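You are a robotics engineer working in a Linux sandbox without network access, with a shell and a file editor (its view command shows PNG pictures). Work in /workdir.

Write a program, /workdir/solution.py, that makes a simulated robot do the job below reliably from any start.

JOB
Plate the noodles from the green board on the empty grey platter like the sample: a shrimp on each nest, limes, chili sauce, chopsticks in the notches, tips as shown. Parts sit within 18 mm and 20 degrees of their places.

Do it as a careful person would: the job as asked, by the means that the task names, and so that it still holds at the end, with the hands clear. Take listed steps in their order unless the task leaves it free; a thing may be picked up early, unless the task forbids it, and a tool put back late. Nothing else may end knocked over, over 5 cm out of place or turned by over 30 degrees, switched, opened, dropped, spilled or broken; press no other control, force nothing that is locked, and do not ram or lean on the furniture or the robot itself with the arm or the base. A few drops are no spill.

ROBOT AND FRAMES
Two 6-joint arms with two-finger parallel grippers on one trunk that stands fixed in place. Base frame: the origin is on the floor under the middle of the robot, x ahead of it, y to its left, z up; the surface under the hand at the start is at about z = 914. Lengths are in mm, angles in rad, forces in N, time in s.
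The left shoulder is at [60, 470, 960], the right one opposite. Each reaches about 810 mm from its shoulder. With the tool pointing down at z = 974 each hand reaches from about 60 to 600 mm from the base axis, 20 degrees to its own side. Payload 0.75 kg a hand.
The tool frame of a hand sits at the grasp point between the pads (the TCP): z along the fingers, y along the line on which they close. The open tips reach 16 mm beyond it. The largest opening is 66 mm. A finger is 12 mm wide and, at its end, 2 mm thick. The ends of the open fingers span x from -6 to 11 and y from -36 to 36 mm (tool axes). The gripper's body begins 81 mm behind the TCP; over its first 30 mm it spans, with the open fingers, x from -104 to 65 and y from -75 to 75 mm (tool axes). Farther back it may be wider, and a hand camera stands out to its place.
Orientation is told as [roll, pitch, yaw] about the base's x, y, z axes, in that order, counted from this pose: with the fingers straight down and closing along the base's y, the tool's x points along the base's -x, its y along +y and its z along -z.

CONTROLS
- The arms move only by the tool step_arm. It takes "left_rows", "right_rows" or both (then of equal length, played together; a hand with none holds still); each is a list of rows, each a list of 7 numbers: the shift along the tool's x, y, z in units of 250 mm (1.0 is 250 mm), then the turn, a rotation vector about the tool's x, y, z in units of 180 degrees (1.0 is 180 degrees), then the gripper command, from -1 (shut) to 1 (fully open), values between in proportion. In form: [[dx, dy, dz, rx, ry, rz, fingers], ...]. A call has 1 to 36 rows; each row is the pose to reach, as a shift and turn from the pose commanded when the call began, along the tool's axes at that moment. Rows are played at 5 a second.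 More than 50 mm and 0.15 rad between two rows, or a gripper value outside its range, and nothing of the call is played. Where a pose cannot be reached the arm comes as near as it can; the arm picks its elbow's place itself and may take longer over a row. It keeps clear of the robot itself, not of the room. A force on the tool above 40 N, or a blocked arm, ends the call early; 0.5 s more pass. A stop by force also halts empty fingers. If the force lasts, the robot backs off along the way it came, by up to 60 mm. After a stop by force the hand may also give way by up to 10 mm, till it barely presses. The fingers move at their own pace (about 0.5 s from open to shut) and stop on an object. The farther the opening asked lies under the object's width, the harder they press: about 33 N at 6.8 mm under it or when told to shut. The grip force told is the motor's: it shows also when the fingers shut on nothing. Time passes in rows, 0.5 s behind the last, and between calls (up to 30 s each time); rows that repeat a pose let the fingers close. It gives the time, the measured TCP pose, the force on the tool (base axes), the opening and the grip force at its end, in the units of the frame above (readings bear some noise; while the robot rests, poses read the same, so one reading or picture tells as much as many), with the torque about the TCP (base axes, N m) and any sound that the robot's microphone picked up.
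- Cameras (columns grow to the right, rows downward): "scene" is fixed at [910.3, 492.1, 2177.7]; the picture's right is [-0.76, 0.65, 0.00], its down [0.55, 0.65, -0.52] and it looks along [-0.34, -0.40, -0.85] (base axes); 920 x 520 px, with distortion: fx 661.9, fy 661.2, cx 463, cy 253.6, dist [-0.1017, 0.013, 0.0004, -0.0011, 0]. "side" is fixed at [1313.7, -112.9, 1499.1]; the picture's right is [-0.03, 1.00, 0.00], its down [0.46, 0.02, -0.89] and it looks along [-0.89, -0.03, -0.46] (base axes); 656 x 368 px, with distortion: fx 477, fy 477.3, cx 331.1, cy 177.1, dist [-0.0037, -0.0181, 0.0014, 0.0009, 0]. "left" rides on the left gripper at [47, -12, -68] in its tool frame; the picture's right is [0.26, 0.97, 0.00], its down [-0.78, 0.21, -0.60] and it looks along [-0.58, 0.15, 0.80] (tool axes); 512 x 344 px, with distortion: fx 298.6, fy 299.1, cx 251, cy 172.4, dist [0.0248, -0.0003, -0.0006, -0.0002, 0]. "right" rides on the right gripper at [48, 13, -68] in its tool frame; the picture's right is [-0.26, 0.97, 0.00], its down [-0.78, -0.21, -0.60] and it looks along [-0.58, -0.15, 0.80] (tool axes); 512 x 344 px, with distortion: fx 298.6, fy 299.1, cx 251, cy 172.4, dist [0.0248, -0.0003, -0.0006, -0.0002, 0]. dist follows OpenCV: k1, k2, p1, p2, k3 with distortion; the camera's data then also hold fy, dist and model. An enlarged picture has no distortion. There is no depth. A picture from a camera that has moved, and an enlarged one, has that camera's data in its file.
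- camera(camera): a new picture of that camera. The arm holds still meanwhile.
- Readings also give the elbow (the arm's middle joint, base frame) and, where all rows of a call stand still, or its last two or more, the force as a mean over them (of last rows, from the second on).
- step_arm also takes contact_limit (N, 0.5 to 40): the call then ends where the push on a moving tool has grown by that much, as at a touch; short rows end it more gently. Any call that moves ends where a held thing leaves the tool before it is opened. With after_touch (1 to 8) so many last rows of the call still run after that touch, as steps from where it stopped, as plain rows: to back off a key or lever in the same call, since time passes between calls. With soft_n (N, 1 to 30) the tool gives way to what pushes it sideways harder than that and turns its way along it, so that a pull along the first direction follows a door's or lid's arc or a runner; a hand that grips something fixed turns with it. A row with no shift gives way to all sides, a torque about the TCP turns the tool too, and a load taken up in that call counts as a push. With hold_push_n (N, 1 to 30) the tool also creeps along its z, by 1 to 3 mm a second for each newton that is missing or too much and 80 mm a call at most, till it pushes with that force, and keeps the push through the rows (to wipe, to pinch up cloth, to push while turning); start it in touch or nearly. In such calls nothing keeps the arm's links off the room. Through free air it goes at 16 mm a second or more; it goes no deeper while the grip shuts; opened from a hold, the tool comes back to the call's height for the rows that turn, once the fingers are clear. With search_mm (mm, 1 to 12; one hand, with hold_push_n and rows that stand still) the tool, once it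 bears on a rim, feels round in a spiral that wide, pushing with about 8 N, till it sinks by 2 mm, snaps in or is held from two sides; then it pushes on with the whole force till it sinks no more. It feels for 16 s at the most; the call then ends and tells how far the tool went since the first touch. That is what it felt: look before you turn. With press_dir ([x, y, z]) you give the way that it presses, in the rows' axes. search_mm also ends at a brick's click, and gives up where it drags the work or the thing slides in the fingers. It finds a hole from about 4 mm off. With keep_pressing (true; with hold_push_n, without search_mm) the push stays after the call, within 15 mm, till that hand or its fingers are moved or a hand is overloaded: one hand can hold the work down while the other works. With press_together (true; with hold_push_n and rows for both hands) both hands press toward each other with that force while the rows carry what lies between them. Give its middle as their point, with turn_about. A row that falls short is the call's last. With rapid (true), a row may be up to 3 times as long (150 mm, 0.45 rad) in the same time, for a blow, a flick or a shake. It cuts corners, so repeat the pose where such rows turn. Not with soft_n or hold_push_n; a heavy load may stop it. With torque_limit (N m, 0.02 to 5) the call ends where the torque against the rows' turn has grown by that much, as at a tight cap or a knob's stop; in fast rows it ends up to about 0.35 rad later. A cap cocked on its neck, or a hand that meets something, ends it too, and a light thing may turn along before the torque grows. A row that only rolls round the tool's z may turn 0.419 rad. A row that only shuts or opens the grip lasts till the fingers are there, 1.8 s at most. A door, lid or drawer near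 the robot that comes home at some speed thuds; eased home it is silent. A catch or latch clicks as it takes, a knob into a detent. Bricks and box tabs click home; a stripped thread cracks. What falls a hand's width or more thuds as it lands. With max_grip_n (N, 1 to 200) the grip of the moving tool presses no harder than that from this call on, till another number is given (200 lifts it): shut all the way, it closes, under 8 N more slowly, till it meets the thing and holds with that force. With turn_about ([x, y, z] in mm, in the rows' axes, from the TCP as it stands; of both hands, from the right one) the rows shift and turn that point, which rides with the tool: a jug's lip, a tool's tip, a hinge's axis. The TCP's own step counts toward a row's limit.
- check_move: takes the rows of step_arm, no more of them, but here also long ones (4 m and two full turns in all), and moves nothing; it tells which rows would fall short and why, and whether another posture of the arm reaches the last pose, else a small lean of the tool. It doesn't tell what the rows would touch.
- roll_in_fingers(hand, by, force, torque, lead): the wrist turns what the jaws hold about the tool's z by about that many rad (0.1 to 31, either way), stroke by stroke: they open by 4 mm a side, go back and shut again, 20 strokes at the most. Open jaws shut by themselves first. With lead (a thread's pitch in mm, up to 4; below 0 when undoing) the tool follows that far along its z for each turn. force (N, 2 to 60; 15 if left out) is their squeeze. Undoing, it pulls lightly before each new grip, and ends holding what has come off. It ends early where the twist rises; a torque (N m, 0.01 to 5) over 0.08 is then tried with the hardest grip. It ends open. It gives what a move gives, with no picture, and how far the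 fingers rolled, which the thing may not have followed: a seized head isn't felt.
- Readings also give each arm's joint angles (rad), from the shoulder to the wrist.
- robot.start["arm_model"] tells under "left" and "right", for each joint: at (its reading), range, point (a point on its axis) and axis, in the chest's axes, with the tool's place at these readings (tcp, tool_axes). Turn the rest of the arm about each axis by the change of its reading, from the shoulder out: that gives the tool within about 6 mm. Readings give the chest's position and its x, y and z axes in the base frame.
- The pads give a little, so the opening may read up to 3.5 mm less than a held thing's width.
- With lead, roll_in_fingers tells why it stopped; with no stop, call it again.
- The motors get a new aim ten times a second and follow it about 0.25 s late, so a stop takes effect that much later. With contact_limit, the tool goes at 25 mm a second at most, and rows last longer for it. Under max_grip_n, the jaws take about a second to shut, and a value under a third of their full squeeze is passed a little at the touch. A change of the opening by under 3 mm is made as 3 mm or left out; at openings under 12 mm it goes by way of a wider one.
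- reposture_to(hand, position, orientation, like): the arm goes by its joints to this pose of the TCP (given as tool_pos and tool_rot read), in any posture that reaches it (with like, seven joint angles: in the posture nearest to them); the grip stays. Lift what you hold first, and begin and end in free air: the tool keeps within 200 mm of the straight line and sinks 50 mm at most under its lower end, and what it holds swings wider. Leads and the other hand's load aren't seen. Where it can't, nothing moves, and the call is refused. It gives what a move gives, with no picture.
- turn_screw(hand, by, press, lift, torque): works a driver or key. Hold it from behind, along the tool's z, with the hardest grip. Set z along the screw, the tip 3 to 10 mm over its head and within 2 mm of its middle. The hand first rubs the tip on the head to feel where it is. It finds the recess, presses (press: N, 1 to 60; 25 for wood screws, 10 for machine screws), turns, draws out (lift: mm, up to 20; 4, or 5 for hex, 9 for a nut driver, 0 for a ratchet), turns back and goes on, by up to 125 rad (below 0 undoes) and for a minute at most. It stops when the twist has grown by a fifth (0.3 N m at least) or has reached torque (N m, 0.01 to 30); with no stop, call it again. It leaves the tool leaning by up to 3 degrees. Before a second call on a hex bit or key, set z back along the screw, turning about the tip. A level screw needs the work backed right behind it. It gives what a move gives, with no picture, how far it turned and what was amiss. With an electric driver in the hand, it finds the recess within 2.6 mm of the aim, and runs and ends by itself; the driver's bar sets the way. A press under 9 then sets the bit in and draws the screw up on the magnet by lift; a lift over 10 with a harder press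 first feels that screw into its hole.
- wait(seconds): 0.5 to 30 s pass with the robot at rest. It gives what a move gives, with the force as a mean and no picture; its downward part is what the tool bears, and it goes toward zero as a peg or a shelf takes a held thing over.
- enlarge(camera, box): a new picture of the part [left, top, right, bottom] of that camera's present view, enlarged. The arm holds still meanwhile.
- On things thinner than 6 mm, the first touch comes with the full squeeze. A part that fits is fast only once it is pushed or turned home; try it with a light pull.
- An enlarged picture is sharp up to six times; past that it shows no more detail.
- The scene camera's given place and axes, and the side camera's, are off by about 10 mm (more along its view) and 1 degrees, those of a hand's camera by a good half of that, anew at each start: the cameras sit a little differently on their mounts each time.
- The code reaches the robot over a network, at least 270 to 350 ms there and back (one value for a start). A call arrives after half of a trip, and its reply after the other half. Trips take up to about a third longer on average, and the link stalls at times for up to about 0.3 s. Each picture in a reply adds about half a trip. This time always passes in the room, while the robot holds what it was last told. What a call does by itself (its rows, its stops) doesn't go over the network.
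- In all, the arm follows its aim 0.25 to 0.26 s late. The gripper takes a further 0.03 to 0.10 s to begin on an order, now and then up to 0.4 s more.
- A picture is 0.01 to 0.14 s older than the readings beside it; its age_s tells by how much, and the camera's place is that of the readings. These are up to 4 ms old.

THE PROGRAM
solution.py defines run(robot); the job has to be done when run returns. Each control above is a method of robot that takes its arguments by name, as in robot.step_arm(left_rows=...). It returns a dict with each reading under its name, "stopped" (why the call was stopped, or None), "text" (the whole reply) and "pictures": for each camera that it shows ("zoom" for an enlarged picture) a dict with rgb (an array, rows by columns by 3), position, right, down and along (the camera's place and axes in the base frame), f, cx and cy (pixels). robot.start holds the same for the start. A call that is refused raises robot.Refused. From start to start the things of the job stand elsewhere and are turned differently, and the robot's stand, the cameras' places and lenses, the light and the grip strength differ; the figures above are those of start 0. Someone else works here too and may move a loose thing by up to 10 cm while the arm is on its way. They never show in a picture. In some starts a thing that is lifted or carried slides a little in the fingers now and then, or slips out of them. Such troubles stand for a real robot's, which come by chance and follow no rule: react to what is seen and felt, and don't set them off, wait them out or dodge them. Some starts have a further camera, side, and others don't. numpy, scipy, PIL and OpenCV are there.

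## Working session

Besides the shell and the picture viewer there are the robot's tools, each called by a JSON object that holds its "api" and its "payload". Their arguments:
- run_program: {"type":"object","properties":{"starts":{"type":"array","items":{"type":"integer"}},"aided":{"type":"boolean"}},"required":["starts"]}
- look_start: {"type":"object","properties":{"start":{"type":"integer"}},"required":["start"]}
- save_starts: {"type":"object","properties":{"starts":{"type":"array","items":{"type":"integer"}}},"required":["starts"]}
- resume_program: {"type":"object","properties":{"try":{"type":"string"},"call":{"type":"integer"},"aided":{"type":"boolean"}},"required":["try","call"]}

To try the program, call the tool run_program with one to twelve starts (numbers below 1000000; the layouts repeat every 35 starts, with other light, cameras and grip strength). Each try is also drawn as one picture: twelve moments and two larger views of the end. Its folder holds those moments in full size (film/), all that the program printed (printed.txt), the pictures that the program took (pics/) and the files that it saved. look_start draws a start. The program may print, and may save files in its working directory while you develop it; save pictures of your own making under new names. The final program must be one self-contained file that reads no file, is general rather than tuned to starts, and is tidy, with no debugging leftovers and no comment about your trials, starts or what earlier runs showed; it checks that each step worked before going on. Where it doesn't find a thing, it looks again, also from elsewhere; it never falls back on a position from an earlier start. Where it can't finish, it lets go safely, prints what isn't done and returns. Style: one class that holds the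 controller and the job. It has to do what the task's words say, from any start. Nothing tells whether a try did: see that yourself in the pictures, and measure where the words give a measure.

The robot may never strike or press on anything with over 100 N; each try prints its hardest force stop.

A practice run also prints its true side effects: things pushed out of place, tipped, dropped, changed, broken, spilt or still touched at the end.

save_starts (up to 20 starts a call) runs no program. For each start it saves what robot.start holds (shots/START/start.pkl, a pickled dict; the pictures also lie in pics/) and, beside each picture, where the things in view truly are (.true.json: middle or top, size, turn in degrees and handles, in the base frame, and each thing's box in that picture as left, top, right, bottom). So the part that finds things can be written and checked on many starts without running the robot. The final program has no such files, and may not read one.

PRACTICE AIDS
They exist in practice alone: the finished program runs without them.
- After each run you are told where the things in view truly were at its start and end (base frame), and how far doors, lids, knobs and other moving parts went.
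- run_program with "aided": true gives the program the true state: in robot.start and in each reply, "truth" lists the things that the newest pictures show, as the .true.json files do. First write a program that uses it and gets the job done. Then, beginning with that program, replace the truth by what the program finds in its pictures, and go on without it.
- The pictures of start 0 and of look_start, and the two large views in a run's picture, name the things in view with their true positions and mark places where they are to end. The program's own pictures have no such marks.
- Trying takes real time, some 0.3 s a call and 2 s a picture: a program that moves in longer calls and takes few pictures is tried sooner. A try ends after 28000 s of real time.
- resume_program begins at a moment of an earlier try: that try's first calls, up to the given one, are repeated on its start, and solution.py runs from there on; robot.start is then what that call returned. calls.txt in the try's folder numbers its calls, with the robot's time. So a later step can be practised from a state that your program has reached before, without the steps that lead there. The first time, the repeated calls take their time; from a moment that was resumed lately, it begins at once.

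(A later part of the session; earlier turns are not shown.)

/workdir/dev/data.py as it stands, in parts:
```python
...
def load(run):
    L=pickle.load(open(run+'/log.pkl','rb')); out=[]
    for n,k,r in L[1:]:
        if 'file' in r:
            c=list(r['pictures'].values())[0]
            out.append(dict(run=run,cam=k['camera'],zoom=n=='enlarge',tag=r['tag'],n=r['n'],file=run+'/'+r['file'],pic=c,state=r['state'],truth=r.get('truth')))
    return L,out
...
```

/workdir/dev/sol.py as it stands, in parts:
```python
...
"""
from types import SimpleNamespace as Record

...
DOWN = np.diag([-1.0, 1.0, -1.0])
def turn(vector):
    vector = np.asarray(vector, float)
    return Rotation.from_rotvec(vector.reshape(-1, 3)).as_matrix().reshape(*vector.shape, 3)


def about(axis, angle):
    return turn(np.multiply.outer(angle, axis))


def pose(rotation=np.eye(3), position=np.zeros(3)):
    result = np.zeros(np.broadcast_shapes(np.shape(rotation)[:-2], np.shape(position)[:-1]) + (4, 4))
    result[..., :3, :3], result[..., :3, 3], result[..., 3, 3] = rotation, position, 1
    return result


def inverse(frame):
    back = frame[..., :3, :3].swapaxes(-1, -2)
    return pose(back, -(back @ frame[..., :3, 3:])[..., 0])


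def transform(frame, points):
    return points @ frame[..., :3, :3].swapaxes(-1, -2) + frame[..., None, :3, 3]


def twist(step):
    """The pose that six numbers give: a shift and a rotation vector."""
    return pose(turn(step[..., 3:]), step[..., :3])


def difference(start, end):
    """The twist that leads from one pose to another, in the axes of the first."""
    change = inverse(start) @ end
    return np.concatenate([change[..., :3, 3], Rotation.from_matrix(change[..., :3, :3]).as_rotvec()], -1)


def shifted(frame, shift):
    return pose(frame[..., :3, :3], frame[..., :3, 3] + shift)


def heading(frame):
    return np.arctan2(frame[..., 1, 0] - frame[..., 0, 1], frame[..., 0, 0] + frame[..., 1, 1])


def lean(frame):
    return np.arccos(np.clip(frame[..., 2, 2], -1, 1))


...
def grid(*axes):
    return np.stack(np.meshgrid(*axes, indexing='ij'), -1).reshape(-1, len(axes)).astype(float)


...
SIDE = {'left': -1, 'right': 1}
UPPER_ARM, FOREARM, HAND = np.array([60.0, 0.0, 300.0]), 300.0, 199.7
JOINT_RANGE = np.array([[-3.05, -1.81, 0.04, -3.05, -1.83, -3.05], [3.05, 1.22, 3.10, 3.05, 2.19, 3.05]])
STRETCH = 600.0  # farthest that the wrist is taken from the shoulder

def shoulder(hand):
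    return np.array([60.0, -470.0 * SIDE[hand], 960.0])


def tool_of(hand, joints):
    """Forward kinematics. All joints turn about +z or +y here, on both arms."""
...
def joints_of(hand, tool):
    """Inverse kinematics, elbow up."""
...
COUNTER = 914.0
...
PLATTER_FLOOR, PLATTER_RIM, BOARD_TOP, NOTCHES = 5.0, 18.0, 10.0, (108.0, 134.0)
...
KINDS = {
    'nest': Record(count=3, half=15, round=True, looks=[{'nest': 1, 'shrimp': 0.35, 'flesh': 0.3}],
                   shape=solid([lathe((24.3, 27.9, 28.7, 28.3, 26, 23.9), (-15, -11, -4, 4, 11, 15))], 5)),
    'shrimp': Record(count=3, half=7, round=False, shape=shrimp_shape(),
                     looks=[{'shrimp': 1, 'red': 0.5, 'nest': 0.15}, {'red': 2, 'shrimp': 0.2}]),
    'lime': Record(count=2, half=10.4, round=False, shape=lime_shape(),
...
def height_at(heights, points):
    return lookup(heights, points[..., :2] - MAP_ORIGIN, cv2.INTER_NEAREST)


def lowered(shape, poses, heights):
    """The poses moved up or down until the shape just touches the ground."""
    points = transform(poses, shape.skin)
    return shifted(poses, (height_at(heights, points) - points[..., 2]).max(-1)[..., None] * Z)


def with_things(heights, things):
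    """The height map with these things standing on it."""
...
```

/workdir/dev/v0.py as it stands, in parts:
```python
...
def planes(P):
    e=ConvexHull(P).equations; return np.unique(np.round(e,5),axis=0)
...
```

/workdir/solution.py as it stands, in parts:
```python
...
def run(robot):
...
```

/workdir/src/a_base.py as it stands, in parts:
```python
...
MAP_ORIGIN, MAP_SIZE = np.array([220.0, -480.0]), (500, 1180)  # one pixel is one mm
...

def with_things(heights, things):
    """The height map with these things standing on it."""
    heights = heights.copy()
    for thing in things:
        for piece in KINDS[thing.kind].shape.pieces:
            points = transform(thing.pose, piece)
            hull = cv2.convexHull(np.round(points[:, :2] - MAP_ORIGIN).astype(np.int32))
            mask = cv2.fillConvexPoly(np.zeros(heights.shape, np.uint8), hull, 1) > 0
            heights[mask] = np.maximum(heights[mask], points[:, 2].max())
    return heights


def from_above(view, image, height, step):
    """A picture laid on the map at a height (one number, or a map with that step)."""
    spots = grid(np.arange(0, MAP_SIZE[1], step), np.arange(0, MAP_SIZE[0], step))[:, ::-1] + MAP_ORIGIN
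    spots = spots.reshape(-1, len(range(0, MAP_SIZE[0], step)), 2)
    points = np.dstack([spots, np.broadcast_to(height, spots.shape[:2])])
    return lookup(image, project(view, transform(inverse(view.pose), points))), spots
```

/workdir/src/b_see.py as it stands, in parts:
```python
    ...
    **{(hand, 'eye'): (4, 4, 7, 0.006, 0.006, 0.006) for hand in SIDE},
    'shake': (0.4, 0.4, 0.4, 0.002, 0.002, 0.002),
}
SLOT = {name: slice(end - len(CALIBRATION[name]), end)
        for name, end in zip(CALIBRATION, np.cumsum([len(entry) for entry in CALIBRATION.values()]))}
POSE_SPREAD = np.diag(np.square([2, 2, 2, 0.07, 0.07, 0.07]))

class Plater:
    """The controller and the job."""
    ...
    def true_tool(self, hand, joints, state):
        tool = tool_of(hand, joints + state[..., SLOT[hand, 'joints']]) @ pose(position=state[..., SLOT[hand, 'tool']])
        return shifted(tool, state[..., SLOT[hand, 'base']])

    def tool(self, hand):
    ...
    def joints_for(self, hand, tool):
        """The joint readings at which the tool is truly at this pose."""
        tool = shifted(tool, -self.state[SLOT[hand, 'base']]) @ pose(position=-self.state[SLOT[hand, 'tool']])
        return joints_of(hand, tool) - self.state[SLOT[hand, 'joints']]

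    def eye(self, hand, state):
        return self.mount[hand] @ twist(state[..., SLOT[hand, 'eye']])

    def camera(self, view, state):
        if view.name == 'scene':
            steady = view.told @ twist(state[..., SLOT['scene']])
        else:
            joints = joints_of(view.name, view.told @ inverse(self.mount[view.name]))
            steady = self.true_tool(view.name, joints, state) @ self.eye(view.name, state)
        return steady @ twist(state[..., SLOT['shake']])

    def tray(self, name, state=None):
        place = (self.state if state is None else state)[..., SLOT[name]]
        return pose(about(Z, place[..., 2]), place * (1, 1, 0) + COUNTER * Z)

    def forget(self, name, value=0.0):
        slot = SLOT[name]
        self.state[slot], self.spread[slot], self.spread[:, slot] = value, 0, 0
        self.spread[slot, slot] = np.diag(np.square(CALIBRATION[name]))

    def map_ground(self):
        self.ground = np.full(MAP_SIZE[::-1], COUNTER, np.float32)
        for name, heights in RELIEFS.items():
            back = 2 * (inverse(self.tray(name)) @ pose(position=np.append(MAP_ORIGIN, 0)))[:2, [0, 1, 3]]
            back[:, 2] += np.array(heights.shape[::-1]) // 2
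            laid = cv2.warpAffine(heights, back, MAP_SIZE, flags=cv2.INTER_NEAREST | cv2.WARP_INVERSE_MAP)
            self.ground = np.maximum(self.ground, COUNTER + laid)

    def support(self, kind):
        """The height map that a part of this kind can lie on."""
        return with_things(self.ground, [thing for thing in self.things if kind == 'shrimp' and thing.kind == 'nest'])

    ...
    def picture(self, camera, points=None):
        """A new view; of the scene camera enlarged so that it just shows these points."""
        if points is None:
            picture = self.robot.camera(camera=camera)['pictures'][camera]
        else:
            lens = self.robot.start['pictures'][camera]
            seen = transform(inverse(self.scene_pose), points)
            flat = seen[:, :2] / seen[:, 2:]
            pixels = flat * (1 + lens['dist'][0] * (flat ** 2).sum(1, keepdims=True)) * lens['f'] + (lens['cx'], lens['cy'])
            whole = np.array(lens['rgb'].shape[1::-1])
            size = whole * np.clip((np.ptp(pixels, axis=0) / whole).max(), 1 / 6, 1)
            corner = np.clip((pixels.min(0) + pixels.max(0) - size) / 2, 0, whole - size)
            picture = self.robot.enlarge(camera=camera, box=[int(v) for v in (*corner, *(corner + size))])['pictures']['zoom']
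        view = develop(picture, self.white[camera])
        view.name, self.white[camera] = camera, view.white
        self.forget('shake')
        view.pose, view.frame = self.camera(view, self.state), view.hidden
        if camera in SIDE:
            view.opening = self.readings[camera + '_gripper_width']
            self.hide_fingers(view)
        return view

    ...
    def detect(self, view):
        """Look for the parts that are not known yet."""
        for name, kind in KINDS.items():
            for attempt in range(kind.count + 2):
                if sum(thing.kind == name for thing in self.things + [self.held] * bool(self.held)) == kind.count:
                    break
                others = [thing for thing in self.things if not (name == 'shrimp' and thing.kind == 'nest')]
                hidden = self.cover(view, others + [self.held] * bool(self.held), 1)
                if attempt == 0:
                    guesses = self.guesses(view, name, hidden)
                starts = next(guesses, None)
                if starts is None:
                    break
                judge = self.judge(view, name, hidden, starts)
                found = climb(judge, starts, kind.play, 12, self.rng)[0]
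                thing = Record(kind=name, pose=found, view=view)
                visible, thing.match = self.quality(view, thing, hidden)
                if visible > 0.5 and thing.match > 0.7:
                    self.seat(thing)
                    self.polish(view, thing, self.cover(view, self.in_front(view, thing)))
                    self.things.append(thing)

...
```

```bash
cd /workdir && cat > src/a_grip.py <<'E'


def grown(heights, radius, rise=0.0):
    disc = cv2.getStructuringElement(cv2.MORPH_ELLIPSE, (2 * radius + 1,) * 2)
    return cv2.dilate(heights, disc) + np.float32(rise)


# ------------------------------------------------------------------------------------------ grips and places

OPEN, TIP = 66.0, np.array([2.85, 0.0, 16.0])


def finger_points():
    """Points on the finger on the +y side, with y counted from the face of its tip."""
    sections = []
    for back in (0, 3, 6, 10, 14, 19, 25, 32, 40, 50, 64, 78):
        low, high, inner, outer = (np.interp(back, (0, 64), ends) for ends in ((-2.1, -25), (7.8, 25), (0, 6.3), (1.8, 30)))
        sections.append(grid(np.linspace(low, high, 3), (inner, outer), (16 - back,)))
    return np.vstack(sections)


FINGER_POINTS = finger_points()
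BODY_POINTS = np.vstack([grid((-25, 0, 25), np.linspace(-75, 75, 9), (-76, -100)), grid((45, 65), (-27, -9, 9, 27), (-76, -105)),
                         grid(np.linspace(-120, -40, 5), (-22, 0, 22), (-97, -140))])


def fingers_at(tools, openings, points=FINGER_POINTS):
    """The points of both fingers for stacks of tool poses and openings."""
    aside = tools[..., None, :3, 1] * np.asarray(openings)[..., None, None] / 2
    return np.concatenate([transform(tools, points * (1, side, 1)) + side * aside for side in (1, -1)], -2)


def grip_table(kind, sites, depths, sways):
    """The ways to hold a part, as tool poses in its frame. Those of one family differ only in depth and sway.

    A site is the point between the pads, the bearing of the closing line from y (degrees), the width there and a
    cost. The tips reach past it by a depth. The tool tilts about the closing line and sways across it.
    """
    rows = np.array([(*site, flip, tilt, *depth, *sway, family)
                     for family, (site, flip, tilt) in enumerate(product(sites, (0, 180), range(-48, 49, 8)))
                     for depth in depths for sway in sways])
    bearing, width, site_cost, flip, tilt, depth, depth_cost, sway, sway_cost, family = rows[:, 3:].T
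    axes = about(Z, np.radians(bearing)) @ about(X, np.radians(sway)) @ about(Y, np.radians(tilt))
    axes = axes @ DOWN @ about(Z, np.radians(flip))
    tools = pose(axes, rows[:, :3]) @ pose(position=np.outer(depth, Z) - TIP)
    openings = np.minimum(width + 13, OPEN)
    points = fingers_at(tools, openings, FINGER_POINTS[:42])
    gaps = np.min([(points @ planes[:, :3].T + planes[:, 3]).max(-1) for planes in KINDS[kind].shape.planes], (0, 2))
    table = dict(tools=tools, widths=width, openings=openings, costs=site_cost + depth_cost + sway_cost, families=family)
    return Record(**{name: column[gaps > 1.5] for name, column in table.items()})


def turn_table(axis, degrees, cost):
    """Turns that a part may be given; cost is that of the largest."""
    angles = np.radians(degrees)
    return Record(poses=pose(about(axis, angles)), costs=cost * (angles / max(np.abs(angles).max(), 1e-9)) ** 2)


LEVEL = ((0, 0),)
GRIPS = {
    'nest': grip_table('nest', [(0, 0, -2, 0, 57, 0)], ((7, 0), (3, 0.6)), LEVEL),
    'dish': grip_table('dish', [(0, 0, 1, 0, 51.5, 0)], ((7, 0), (3, 0.6)), LEVEL),
    'lime': grip_table('lime', [(0, 1, -4.4, 0, 21, 0), (0, -8, -6, 90, 52, 2)], ((3, 0), (1, 0.4), (-1, 1)),
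                       ((-10, 0), (0, 0.1), (-22, 0.5), (12, 0.8))),
    'shrimp': grip_table('shrimp', [(1, 2.8, 1, 88, 45, 0), (1, -0.6, 1, 101, 45.5, 0.1), (3.5, 6, 1, 73, 41, 0.4),
                                    (-1.7, 3.2, 1, 117, 43, 0.4), (0.7, -3.2, 1, 143, 47, 1),
                                    (1.3, 12, 1, 0, 17, 0.5), (-8.7, 9.8, 1, 30, 15.5, 0.8)],
                         ((5, 0), (3, 0.5)), ((0, 0), (-6, 0.3), (6, 0.3))),
    'stick': grip_table('stick', [(0, y, 0, 90, 7.4, cost) for y, cost in ((-10, 0), (-35, 0.5), (15, 0.5), (-55, 1.5))],
                        ((5, 0), (2, 0.2), (0, 0.5)), LEVEL),
}
GRIP_FORCE = {'nest': 4, 'shrimp': 4, 'lime': 4, 'dish': 12, 'stick': 25}
NO_TURN, ANY_TURN = turn_table(Z, [0], 0), turn_table(Z, range(-180, 180, 12), 0)
LEEWAY = {'nest': ANY_TURN, 'dish': ANY_TURN, 'shrimp': turn_table(Z, (-7, 0, 7), 0.6), 'lime': turn_table(Z, (-7, 0, 7), 0.6),
          'stick': turn_table(Y, range(-30, 31, 10), 1.5)}

# The sample, in the platter's frame (x toward the notches), in the order of the task: kind, x, y and turn in degrees.
SAMPLE = (*(('nest', x, 35.5, 0) for x in (31, -42.5, -116)), *(('shrimp', x, 36.5, 20) for x in (31, -42.5, -116)),
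          ('lime', -40.5, -42, 0), ('lime', -112.5, -42, 0), ('dish', 40, -41, 0), *(('stick', x, -3.5, 0) for x in NOTCHES))
E
sed -i 's/^from types import SimpleNamespace as Record/from itertools import product\nfrom types import SimpleNamespace as Record/' src/a_base.py
cat > src/c_plan.py <<'E'

    # -------------------------------------------------------------------------------------- planning

    def obstacles(self, things):
        """Height maps of the trays and these things: with a tight margin, with an easy one, and for travel."""
        heights = with_things(np.zeros_like(self.ground), things)
        return Record(tight=np.maximum(grown(self.ground, 2, 1.2), grown(heights, 2, 1.2)),
                      easy=np.maximum(grown(self.ground, 5, 1.2), grown(heights, 6, 1.2)),
                      far=grown(np.maximum(self.ground, heights), 14), crowded=grown(heights, 14))

    def strain(self, hand, tools, openings, widths, obstacles):
        """The cost of tool poses: infinite out of reach or in collision, else low where upright and roomy."""
        joints = self.joints_for(hand, tools)
        possible = ((joints > JOINT_RANGE[0]) & (joints < JOINT_RANGE[1])).all(-1) & (lean(tools) > np.pi - 1)
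        costs, tools, joints = np.full(possible.shape, np.inf), tools[possible], joints[possible]
        if len(tools):
            openings, widths = (np.broadcast_to(values, possible.shape)[possible] for values in (openings, widths))
            fingers = np.concatenate([fingers_at(tools, openings), fingers_at(tools, widths, FINGER_POINTS[:6])], 1)
            tight, easy, body, far = ((points[..., 2] - height_at(heights, points)).min(-1) for points, heights in (
                (fingers, obstacles.tight), (fingers, obstacles.easy),
                (transform(tools, BODY_POINTS), obstacles.easy), (transform(tools, BODY_POINTS), obstacles.far)))
            cost = ((np.pi - lean(tools)) / 0.6) ** 2 + 4 * np.maximum(0.8 - joints[:, 2], 0) + (joints[:, 5] / 5) ** 2
            costs[possible] = np.where((tight > 0) & (body > 5), cost + (easy < 0) + (far < 15), np.inf)
        return costs

    def holds(self, hand, kind, placed, turns, obstacles, which=slice(None)):
        """For a part at these poses, each grip's cost and tool pose, with the best of the turns."""
        grips = GRIPS[kind]
        tools = (placed[..., None, :, :] @ turns.poses)[..., None, :, :] @ grips.tools[which]
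        costs = self.strain(hand, tools, grips.openings[which], grips.widths[which], obstacles) + turns.costs[:, None]
        return costs.min(-2), np.take_along_axis(tools, costs.argmin(-2)[..., None, :, None, None], -4)[..., 0, :, :, :]

    def pick_costs(self, hand, thing):
        others = self.obstacles([other for other in self.things if other is not thing])
        costs, tools = self.holds(hand, thing.kind, thing.pose, ANY_TURN if KINDS[thing.kind].round else NO_TURN, others)
        return costs + GRIPS[thing.kind].costs, tools

    def put_costs(self, hand, kind, goal, things):
        return self.holds(hand, kind, goal, LEEWAY[kind], self.obstacles(things))[0]

    def free_spots(self, kind, obstacles):
        """Poses between the arms at which a part can be set down for a while, and their costs."""
        shape, spots = KINDS[kind].shape, grid(np.arange(300, 561, 15), np.arange(-210, 211, 15), (0,))
        distance = np.max([np.linalg.norm((spots - shoulder(hand))[:, :2], axis=1) for hand in SIDE], 0)
        angles = np.radians([0] if KINDS[kind].round else range(0, 360, 20))
        poses = lowered(shape, pose(about(Z, angles), spots[:, None]), grown(self.ground, 6))
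        base = transform(poses, shape.skin[shape.skin[:, 2] < shape.skin[:, 2].min() + 2.5])
        borne = (base[..., 2] - height_at(-grown(-self.ground, 6), base) < 3).mean(-1)
        free = (height_at(obstacles.crowded, transform(poses, shape.skin)) == 0).all(-1) & (base[..., 0] > 262).all(-1)
        costs = np.where(free & (borne > 0.75), 4 * (1 - borne) + 0.6 * (base[..., 2].min(-1) < COUNTER + 2), np.inf)
        order, chosen = np.argsort(costs.min(1) + distance / 40), []
        for k in order[np.isfinite(costs.min(1)[order])]:
            if len(chosen) < 16 and all(np.linalg.norm(spots[k] - spots[other]) > 25 for other in chosen):
                chosen.append(k)
        usable = np.isfinite(costs[chosen])
        return poses[chosen][usable], costs[chosen][usable]

    def by_spots(self, hand, kind, costs, spots, obstacles):
        """For each spot, the least cost of a move between it and the pose that these grip costs are for."""
        order = np.argsort(costs)
        firsts = np.sort(np.unique(GRIPS[kind].families[order], return_index=True)[1])
        which = order[firsts][np.isfinite(costs[order[firsts]])][:30]
        if not len(which) or not len(spots):
            return np.full(len(spots), np.inf)
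        turns = ANY_TURN if KINDS[kind].round else NO_TURN
        return (self.holds(hand, kind, spots, turns, obstacles, which)[0] + costs[which]).min(-1)

    def route(self, thing, goal):
        """The best next move toward a goal: straight there, or to a free spot from which another grip gets there."""
        kind, others = thing.kind, [other for other in self.things if other is not thing]
        picks = {hand: self.pick_costs(hand, thing)[0] for hand in SIDE}
        puts = {hand: self.put_costs(hand, kind, goal, others) for hand in SIDE}
        moves = [Record(cost=(picks[hand] + puts[hand]).min(), hand=hand, goal=goal) for hand in SIDE]
        if min(move.cost for move in moves) > RELAY_COST:
            obstacles = self.obstacles(others)
            spots, costs = self.free_spots(kind, obstacles)
            costs = costs + np.min([self.by_spots(hand, kind, puts[hand] + GRIPS[kind].costs, spots, obstacles)
                                    for hand in SIDE], 0)
            for hand in SIDE if len(spots) else ():
                total = costs + self.by_spots(hand, kind, picks[hand], spots, obstacles)
                moves.append(Record(cost=total.min() + RELAY_COST, hand=hand, goal=spots[total.argmin()]))
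        move = min(moves, key=lambda move: move.cost)
        move.thing, move.final = thing, move.goal is goal
        return move

    def choose_grip(self, move, near=None):
        """The best grip for a move, if possible close to a tool pose that was chosen before."""
        thing = move.thing
        costs, tools = self.pick_costs(move.hand, thing)
        costs = costs + self.put_costs(move.hand, thing.kind, move.goal, [t for t in self.things if t is not thing])
        if near is not None:
            costs = costs + np.minimum(2 * np.linalg.norm(difference(near, tools)[:, 3:], axis=1), 1)
        k, grips = costs.argmin(), GRIPS[thing.kind]
        return Record(tool=tools[k], width=grips.widths[k], opening=grips.openings[k]) if np.isfinite(costs[k]) else None

    def places(self):
        """The sample's places on the empty platter, each with the thing that fills it, if any."""
        places = []
        for kind, x, y, degrees in SAMPLE:
            place = Record(kind=kind, pose=self.tray('platter') @ pose(about(Z, np.radians(degrees)), (x, y, 0)), ready=True)
            if kind == 'shrimp':
                nest = next(other.thing for other in places if np.linalg.norm((other.pose - place.pose)[:2, 3]) < 5)
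                place.ready = nest is not None
                place.pose[:2, 3] = nest.pose[:2, 3] if nest else place.pose[:2, 3]
            place.pose = lowered(KINDS[kind].shape, place.pose, self.support(kind) if place.ready else self.ground + 30)
            place.thing = next((thing for thing in self.things if self.fills(thing, place)), None)
            places.append(place)
        return places

    @staticmethod
    def fills(thing, place):
        if thing.kind != place.kind or not place.ready:
            return False
        offset = inverse(place.pose) @ thing.pose
        if thing.kind == 'stick':
            ends = transform(offset, np.outer((-1, 1), 82 * Y))
            return np.abs(ends[:, 0]).max() < 4 and offset[1, 1] > 0 and abs(offset[1, 3]) < 11
        turned = 0 if KINDS[thing.kind].round else abs(heading(offset))
        return np.linalg.norm(offset[:3, 3]) < 11 and turned < np.radians(14) and lean(offset) < 0.3

    def ease(self, place, things):
        return min((self.put_costs(hand, place.kind, place.pose, things) + GRIPS[place.kind].costs).min() for hand in SIDE)

    def next_move(self, places):
        """Follow the task's order, but put off a place whose part would be badly in the way of a later one."""
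        done = [place.thing for place in places if place.thing]
        empty = [place for place in places if not place.thing]
        costs = [self.ease(place, done) for place in empty]
        kinds = list(dict.fromkeys(place.kind for place in empty))
        queue = [place for _, place in sorted(zip(costs, empty), key=lambda pair: (kinds.index(pair[1].kind), -pair[0]))]
        for strict in (True, False):
            for place in queue:
                added = [place] + [other for other in empty if not other.ready and
                                   np.linalg.norm((other.pose - place.pose)[:2, 3]) < 5]
                if not place.ready or strict and any(
                        self.ease(other, done + added) > cost + 2.5 for other, cost in zip(empty, costs)
                        if 5 < np.linalg.norm((other.pose - place.pose)[:2, 3]) < 170):
                    continue
                loose = [thing for thing in self.things if thing.kind == place.kind and not any(thing is t for t in done)]
                moves = [self.route(thing, place.pose) for thing in loose if self.is_free(place, thing)]
                move = min(moves, key=lambda move: move.cost + move.thing.failures, default=None)
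                if move and np.isfinite(move.cost):
                    return move
        return None

    def is_free(self, place, thing):
        """Whether nothing but this thing lies on a place."""
        points = transform(place.pose, KINDS[place.kind].shape.skin)
        heights = with_things(np.zeros_like(self.ground), [other for other in self.things if other is not thing])
        return (height_at(heights, points) < points[:, 2] + 4).all()
E
python - <<'E'
p='/workdir/src/a_base.py'; s=open(p).read()
s=s.replace("JOINT_RANGE = np.array([[-3.05, -1.81, 0.04, -3.05, -1.83, -3.05], [3.05, 1.22, 3.10, 3.05, 2.19, 3.05]])\nSTRETCH = 600.0","JOINT_RANGE = np.array([[-2.0, -1.7, 0.46, -2.0, 0.2, -2.9], [2.0, 1.15, 3.0, 2.0, 2.1, 2.9]])  # the part that is used\nSTRETCH = 601.0")
open(p,'w').write(s)
p='/workdir/src/b_see.py'; s=open(p).read()
s=s.replace("POSE_SPREAD = ","RELAY_COST = 2.0\nPOSE_SPREAD = ")
s=s.replace("    'shake': (0.4, 0.4, 0.4, 0.002, 0.002, 0.002),\n","    **{(camera, 'shake'): (0.4, 0.4, 0.4, 0.002, 0.002, 0.002) for camera in ('scene', *SIDE)},\n")
s=s.replace("""        tool = tool_of(hand, joints + state[..., SLOT[hand, 'joints']]) @ pose(position=state[..., SLOT[hand, 'tool']])
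        return shifted(tool, state[..., SLOT[hand, 'base']])
""","""        tool = tool_of(hand, joints + state[..., SLOT[hand, 'joints']]) @ self.flange(hand, state)
        return shifted(tool, state[..., SLOT[hand, 'base']])

    @staticmethod
    def flange(hand, state):
        return pose(position=state[..., SLOT[hand, 'tool']]) @ twist(state[..., SLOT[hand, 'shake']])
""")
s=s.replace("@ pose(position=-self.state[SLOT[hand, 'tool']])","@ inverse(self.flange(hand, self.state))")
a=s.index("        if view.name == 'scene':\n            steady"); b=s.index("    def tray(self")
s=s[:a]+"""        if view.name == 'scene':
            return view.told @ twist(state[..., SLOT['scene']] + state[..., SLOT['scene', 'shake']])
        joints = joints_of(view.name, view.told @ inverse(self.mount[view.name]))
        return self.true_tool(view.name, joints, state) @ self.eye(view.name, state)

"""+s[b:]
s=s.replace("self.forget('shake')","self.forget((camera, 'shake'))")
s=s.replace("thing = Record(kind=name, pose=found, view=view)","thing = Record(kind=name, pose=found, view=view, failures=0)")
open(p,'w').write(s)
E
cat > dev/mk.sh <<'E'
#!/bin/bash
cd /workdir/src; cat $(ls [a-z]_*.py) > ../dev/sol.py
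E
cat > dev/k1.py <<'E'
# kinematic dry run of the planner on the true layouts
import sys,time,pickle,json; t0=time.time()
from sol import *
np.set_printoptions(linewidth=220,suppress=True,precision=1)
NAME={'noodle nest':'nest','jumbo shrimp':'shrimp','lime wedge':'lime','chili sauce dish':'dish','red chopstick':'stick'}
def layout(s):
    P=Plater(Record(start=pickle.load(open(f'/workdir/shots/{s}/start.pkl','rb')))); T={}
    for c in('scene','side','left','right'):
        try: L=json.load(open(f'/workdir/shots/{s}/pics/000_{c}.true.json'))['things']
        except FileNotFoundError: continue
        for t in L: T[t['name'],tuple(t['centre'])]=t
    T=list(T.values())
    for n,k in(('oblong platter','platter'),('garnish board','board')):
        t=[t for t in T if t['name']==n][0]; P.state[SLOT[k]]=*t['centre'][:2],np.radians(t['yaw'])
    P.map_ground()
    for t in T:
        if t['name'] in NAME:
            k=NAME[t['name']]; sh=KINDS[k].shape; tilt=t['tilt'] if t['tilt']<90 else abs(t['tilt']-120); R=about(Z,np.radians(t['yaw']+180*(t['tilt']>=90)))
            az=np.linspace(0,2*np.pi,72); C=pose(turn(np.radians(tilt)*np.c_[np.cos(az),np.sin(az),0*az])@R,t['centre']); C=lowered(sh,C,P.ground)
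            P.things.append(Record(kind=k,pose=C[C[:,2,3].argmin()],failures=0))
    return P
if __name__=='__main__':
 print('import',time.time()-t0,{k:len(g.costs) for k,g in GRIPS.items()})
 for s in map(int,sys.argv[1:]):
    P=layout(s); t0=time.time(); o=[]
    for r in range(30):
        pl=P.places()
        if all(p.thing for p in pl): break
        m=P.next_move(pl)
        if not m: o.append('STUCK '+str([p.kind for p in pl if not p.thing])); break
        g=P.choose_grip(m); th=m.thing; G=inverse(th.pose)@g.tool; tools=m.goal@(ANY_TURN if KINDS[th.kind].round else LEEWAY[th.kind]).poses@G
        c=P.strain(m.hand,tools,g.opening,g.width,P.obstacles([t for t in P.things if t is not th]))
        o.append(f"{th.kind[:2]}{m.hand[0].upper()}{'' if m.final else '>'}{m.cost:.0f}[{180-np.degrees(lean(g.tool)):.0f},{180-np.degrees(lean(tools[c.argmin()])):.0f}{'' if th.kind not in('shrimp','lime') else ',w%.0f'%g.width}]"); th.pose=m.goal
    print(s,len(P.things),r,f'{time.time()-t0:.0f}s',' '.join(o),flush=True)
E
dev/mk.sh; cd dev; (python k1.py 0 16 > o0.txt &  python k1.py 12 21 > o1.txt; wait); cat o0.txt o1.txt
```

```text
import 2.811837673187256 {'nest': 52, 'dish': 52, 'lime': 614, 'shrimp': 819, 'stick': 312}
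0 11 14 84s neL>3[0,0] neR0[8,8] neL2[32,32] neL>3[0,0] neR0[0,0] shL>3[0,0,w45] shR1[16,16,w46] shR2[24,24,w47] shL2[32,32,w46] liL>3[19,8,w21] liR1[16,16,w21] liL>7[40,40,w21] liR0[0,0,w21] diR0[16,16] STUCK ['stick', 'stick']
import 2.7410504817962646 {'nest': 52, 'dish': 52, 'lime': 614, 'shrimp': 819, 'stick': 312}
12 11 13 62s neL1[13,32] neL1[15,32] neL2[32,32] shL2[10,32,w46] shL2[24,24,w45] shL2[32,32,w43] liL>3[0,0,w21] liR0[0,0,w21] liL>3[8,8,w21] liR0[0,0,w21] diR2[32,32] stL6[48,51] stL6[48,51]
21 11 18 77s neL>3[0,0] neR0[0,0] neL>3[0,0] neR0[0,0] neL>4[16,32] neR0[0,0] shL>3[0,0,w45] shR0[0,0,w45] shL>3[0,0,w45] shR0[0,0,w45] shL>3[0,0,w45] shR0[0,0,w45] liL>3[0,0,w21] liR0[8,8,w21] liL>4[24,24,w21] liR0[0,0,w21] diR2[30,24] stL3[16,25] STUCK ['stick']Traceback (most recent call last):
  File "/workdir/dev/k1.py", line 25, in <module>
    P=layout(s); t0=time.time(); o=[]
  File "/workdir/dev/k1.py", line 14, in layout
    t=[t for t in T if t['name']==n][0]; P.state[SLOT[k]]=*t['centre'][:2],np.radians(t['yaw'])
      ~~~~~~~~~~~~~~~~~~~~~~~~~~~~~~^^^
IndexError: list index out of range
```

```bash
cd /workdir && python - <<'E'
p='/workdir/src/a_base.py'; s=open(p).read()
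a=s.index("def with_things("); b=s.index("def from_above(")
s=s[:a]+'''def with_things(heights, things, margin=0):
    """The height map with these things standing on it, each wider by a margin."""
    pieces = [transform(thing.pose, piece) for thing in things for piece in KINDS[thing.kind].shape.pieces]
    tops = np.zeros_like(heights)
    for points in sorted(pieces, key=lambda points: points[:, 2].max()):
        hull, top = cv2.convexHull(np.round(points[:, :2] - MAP_ORIGIN).astype(np.int32)), float(points[:, 2].max())
        cv2.polylines(cv2.fillConvexPoly(tops, hull, top), [hull], True, top, max(2 * margin, 1))
    return np.maximum(heights, tops)


def grown(heights, margin):
    """The height map with all that stands out made wider by a margin."""
    square = cv2.dilate(heights, np.ones((margin // 2 * 2 + 1,) * 2, np.uint8))
    return cv2.dilate(square, cv2.getStructuringElement(cv2.MORPH_CROSS, (3, 3)), iterations=margin - margin // 2)


'''+s[b:]
open(p,'w').write(s)
p='/workdir/src/a_grip.py'; s=open(p).read()
s='\n\n'+s[s.index("# ------"):]
s=s.replace("((5, 0), (2, 0.2), (0, 0.5)), LEVEL)","((5, 0), (2, 0.2), (0.3, 0.5), (-1, 1)), LEVEL)")
open(p,'w').write(s)
p='/workdir/src/b_see.py'; s=open(p).read()
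s=s.replace("""            self.ground = np.maximum(self.ground, COUNTER + laid)
""","""            self.ground = np.maximum(self.ground, COUNTER + laid)
        self.wider_ground = {margin: grown(self.ground, margin) for margin in (2, 6, 14)}
""")
open(p,'w').write(s)
p='/workdir/src/c_plan.py'; s=open(p).read()
a=s.index("        heights = with_things(np.zeros_like(self.ground), things)\n        return Record(tight"); b=s.index("    def strain(")
s=s[:a]+'''        return Record(**{name: with_things(self.wider_ground[margin], things, margin) + np.float32(1.2)
                         for name, margin in (('tight', 2), ('easy', 6), ('far', 14))})

'''+s[b:]
s=s.replace("def free_spots(self, kind, obstacles):","def free_spots(self, kind, others):").replace("self.free_spots(kind, obstacles)","self.free_spots(kind, others)")
s=s.replace("spots[:, None]), grown(self.ground, 6))","spots[:, None]), self.wider_ground[6])")
s=s.replace("        free = (height_at(obstacles.crowded, transform(poses, shape.skin)) == 0).all(-1) & (base[..., 0] > 262).all(-1)\n","        taken = with_things(np.zeros_like(self.ground), others, 14)\n        free = (height_at(taken, transform(poses, shape.skin)) == 0).all(-1) & (base[..., 0] > 262).all(-1)\n")
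open(p,'w').write(s)
E
dev/mk.sh; cd dev; cat > k2.py <<'E'
from k1 import *
P=layout(0); pl=P.places()
for p in pl:
    if p.kind!='stick':
        t=[t for t in P.things if t.kind==p.kind and not hasattr(t,'d')][0]; t.d=1; t.pose=p.pose
pl=P.places(); print([bool(p.thing) for p in pl])
st=[t for t in P.things if t.kind=='stick']; th=st[0]; others=[t for t in P.things if t is not th]
for h in SIDE: print(h,P.pick_costs(h,th)[0].min(),[P.put_costs(h,'stick',p.pose,others).min() for p in pl[-2:]],P.is_free(pl[-1],th))
sp,c=P.free_spots('stick',others); print(len(sp),c.min() if len(sp) else 0)
import cProfile,pstats
cProfile.run('m=P.next_move(pl)','prof'); print(m and m.cost); pstats.Stats('prof').sort_stats('cumtime').print_stats(14)
E
python k2.py | cut -c1-150
```

```text
[True, True, True, True, True, True, True, True, True, False, False]
left 0.0300850102638192 [np.float64(inf), np.float64(inf)] True
right inf [np.float64(0.0914699203911882), np.float64(0.2638061629884839)] True
37 0.0
None
Mon Dec 28 01:41:02 2026    prof

         132123 function calls (132119 primitive calls) in 7.294 seconds

   Ordered by: cumulative time
   List reduced from 154 to 14 due to restriction <14>

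   ncalls  tottime  percall  cumtime  percall filename:lineno(function)
        1    0.000    0.000    7.294    7.294 {built-in method builtins.exec}
        1    0.000    0.000    7.294    7.294 <string>:1(<module>)
        1    0.002    0.002    7.294    7.294 /workdir/dev/sol.py:995(next_move)
        8    0.006    0.001    7.082    0.885 /workdir/dev/sol.py:939(route)
        8    0.198    0.025    6.110    0.764 /workdir/dev/sol.py:911(free_spots)
     4716    3.261    0.001    3.264    0.001 /workdir/dev/sol.py:44(transform)
      176    2.059    0.012    2.682    0.015 /workdir/dev/sol.py:437(height_at)
        8    0.221    0.028    2.588    0.324 /workdir/dev/sol.py:441(lowered)
       56    0.009    0.000    0.717    0.013 /workdir/dev/sol.py:896(holds)
       56    0.026    0.000    0.695    0.012 /workdir/dev/sol.py:881(strain)
      176    0.005    0.000    0.623    0.004 /workdir/dev/sol.py:83(lookup)
       24    0.000    0.000    0.608    0.025 /workdir/dev/sol.py:908(put_costs)
      160    0.116    0.001    0.441    0.003 /workdir/dev/sol.py:447(with_things)
       48    0.035    0.001    0.430    0.009 /workdir/dev/sol.py:876(obstacles)
```

```bash
cd /workdir && python - <<'E'
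p='/workdir/src/a_grip.py'; s=open(p).read()
s=s.replace("""    table = dict(tools=tools, widths=width, openings=openings, costs=site_cost + depth_cost + sway_cost, families=family)
""","""    table = dict(tools=tools, widths=width, openings=openings, costs=site_cost + depth_cost + sway_cost, families=family,
                 clears_floor=points[..., 2].min(1) > KINDS[kind].shape.skin[:, 2].min() + 1.2)
""")
open(p,'w').write(s)
p='/workdir/src/c_plan.py'; s=open(p).read()
s=s.replace("        order = np.argsort(costs)\n        firsts","        costs = np.where(GRIPS[kind].clears_floor, costs, np.inf)\n        order = np.argsort(costs)\n        firsts")
a=s.index("        poses = lowered(shape, pose(about(Z, angles)"); b=s.index("        order, chosen = ")
s=s[:a]+'''        poses, base = pose(about(Z, angles), spots[:, None]), shape.points[shape.normals[:, 2] < -0.5]
        feet = transform(poses, base[::len(base) // 30])
        level = height_at(self.wider_ground[6], feet).max(-1)
        borne = (height_at(-grown(-self.ground, 6), feet) == level[..., None]).mean(-1)
        free = height_at(with_things(np.zeros_like(self.ground), others, 20), feet).max(-1) == 0
        poses[..., 2, 3] = level - shape.skin[:, 2].min()
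        costs = np.where(free & (borne > 0.75) & (feet[..., 0] > 262).all(-1), 4 * (1 - borne) + 0.6 * (level == COUNTER), np.inf)
'''+s[b:]
open(p,'w').write(s)
p='/workdir/dev/k1.py'; s=open(p).read()
s=s.replace("    P=layout(s); t0","    try: P=layout(s)\n    except IndexError: print(s,'no truth'); continue\n    t0")
open(p,'w').write(s)
E
dev/mk.sh; cd dev; (python k1.py $(seq 0 2 34) > o0.txt &  python k1.py $(seq 1 2 34) > o1.txt; wait); cat o0.txt o1.txt | sort -n | sed -E 's/ (ne|sh|li|di|st)[LR]>?[0-3]\[[0-9]{1,2},[0-9]{1,2}(,w(4.|21))?\]/ ./g'
```

```text
0 11 18 16s . . . . . . . . . . . liL>7[40,40,w21] . . stL>4[0,0] . stL>4[0,0] .
import 2.3244788646698 {'nest': 52, 'dish': 52, 'lime': 614, 'shrimp': 819, 'stick': 416}
import 2.4188570976257324 {'nest': 52, 'dish': 52, 'lime': 614, 'shrimp': 819, 'stick': 416}
1 11 19 16s . . . . . . . . . . . . liL>6[32,32,w21] . . . . . .
2 11 19 17s . . . . . shL>4[0,0,w45] . . . . . . liL>8[48,48,w21] . . . . . .
3 11 15 11s . . . . . shL2[16,16,w17] . . . liL6[32,0,w52] . stL>6[24,24] . stL>6[32,32] .
4 11 19 19s . . . . . . . . . . . . liL>4[16,16,w21] . . . . . . STUCK ['lime']
5 11 21 20s . . . . . . . . . . . . . . liL>7[40,48,w21] . . stL>6[0,0] . stL>4[0,0] .
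6 11 19 17s neL>6[0,0] neR4[40,40] neL>4[7,8] . . . shL>8[0,0,w45] shR5[40,40,w47] shL>5[0,0,w45] . shL>5[22,8,w17] . liL>10[24,24,w21] liR6[40,40,w21] liL>7[32,32,w21] . . . .
7 11 15 10s . . . . . . . liL>4[8,8,w21] . diL>4[6,32] . stL>6[0,0] . stL>6[0,0] .
8 no truth
9 11 17 17s neL>4[2,16] . neL>4[10,24] . . shL>4[0,0,w45] . . . . . . . stL>5[0,0] . stL>4[0,0] . STUCK ['lime']
10 11 15 10s . neL4[48,48] . . . . . . liL>5[32,32,w21] . . stL>4[8,8] . stL>4[8,8] .
11 11 17 15s . . . . . . . . shL>4[0,0,w17] . . liR7[34,24,w52] . stL>4[0,0] . stL>4[0,0] .
12 11 13 10s . . . . . . . . . . . stL6[48,51] stL6[48,51]
13 11 18 16s neL>4[0,0] . . . . . shL4[40,40,w43] . . . liL>6[28,0,w52] . . . stL>5[0,0] . stL>5[0,0] .
14 11 19 16s neL>6[0,0] neR4[32,32] neL>4[0,0] . . . shL>8[0,0,w45] shR5[40,40,w47] shL>5[0,0,w45] . . . liL>9[8,8,w21] liR6[40,40,w21] liL>5[7,8,w21] . . . .
15 11 19 17s . . . . . shL>4[0,0,w45] shR1[16,16,w17] . . . . . . . . stL>5[8,8] . stL>4[0,0] .
16 no truth
17 11 19 19s . . . . neL>4[21,32] . shL>4[8,8,w45] . . . . . . liR5[24,24,w52] . stL>4[0,0] . stL>4[0,0] .
18 11 17 16s . . . . . . . . . liL>4[16,16,w21] . . . stL>4[0,0] . stL>4[0,0] .
19 no truth
20 11 20 20s . . . . . shL>5[0,0,w45] shR2[24,24,w17] shL>4[13,8,w46] . shL>4[0,0,w17] . . . liL>4[8,8,w21] . . stL>6[0,0] . stL>5[0,0] .
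21 11 20 20s . . . . . . . . . . . . . . liL>4[24,24,w21] . . . stL>4[0,0] .
22 11 19 17s . . . . . shL>4[8,8,w45] . . . . . . liL>4[24,24,w21] . . . . . .
23 11 18 22s . . . . . . shL>4[0,0,w45] shR1[8,8,w17] . . . . liL>4[0,0,w21] . . . . . STUCK ['lime']
24 11 18 18s . . . . . shL>4[8,8,w45] . . . . . liL>9[6,16,w21] liR6[40,40,w21] liL>5[16,16,w21] . . . .
25 11 20 19s . . . . . . shL>5[0,0,w45] . . . . . liL>4[8,8,w21] . liL>4[24,24,w21] . . . . .
26 11 17 17s neL>7[0,0] neR4[40,40] . shL>9[0,0,w45] shR6[48,48,w47] shL>4[24,24,w46] shR1[8,8,w17] liL>10[8,8,w21] liR7[48,48,w21] neL>4[8,8] . shL>6[15,24,w43] . liL5[5,32,w52] . . .
27 11 17 18s . . . . . shL4[40,40,w45] . . . . . . liL>4[0,0,w21] . diR4[40,40] stL7[48,51] stL6[48,51]
28 11 18 17s . neL>4[15,32] . neL>5[32,32] . . . . . shR4[35,10,w17] liL>4[8,8,w21] . . . . . . .
29 11 19 21s . . . . . shL3[24,24,w17] . . shL>4[8,17,w17] . liL>4[32,32,w21] . liL>9[21,40,w52] . . stL>5[0,0] . stL>5[0,0] .
30 11 17 16s . . . . . . shL>7[31,32,w17] . . . . . . stL>7[0,0] stR4[8,31] stL>6[0,0] .
31 11 21 23s . . . . . . . . . . shL>6[14,48,w45] . liL>6[26,26,w21] . liL>9[19,48,w52] . . stL>4[0,0] . stL>4[0,0] .
32 no truth
33 11 12 11s neL4[26,48] . . shL7[48,48,w43] shL5[40,40,w41] shL>4[26,6,w45] . liL6[40,40,w21] liL4[11,24,w52] . . .
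34 11 21 23s . . . . . . . . . . . . . . liL>9[43,32,w52] . . stL>4[0,0] . stL>4[0,0] .
```

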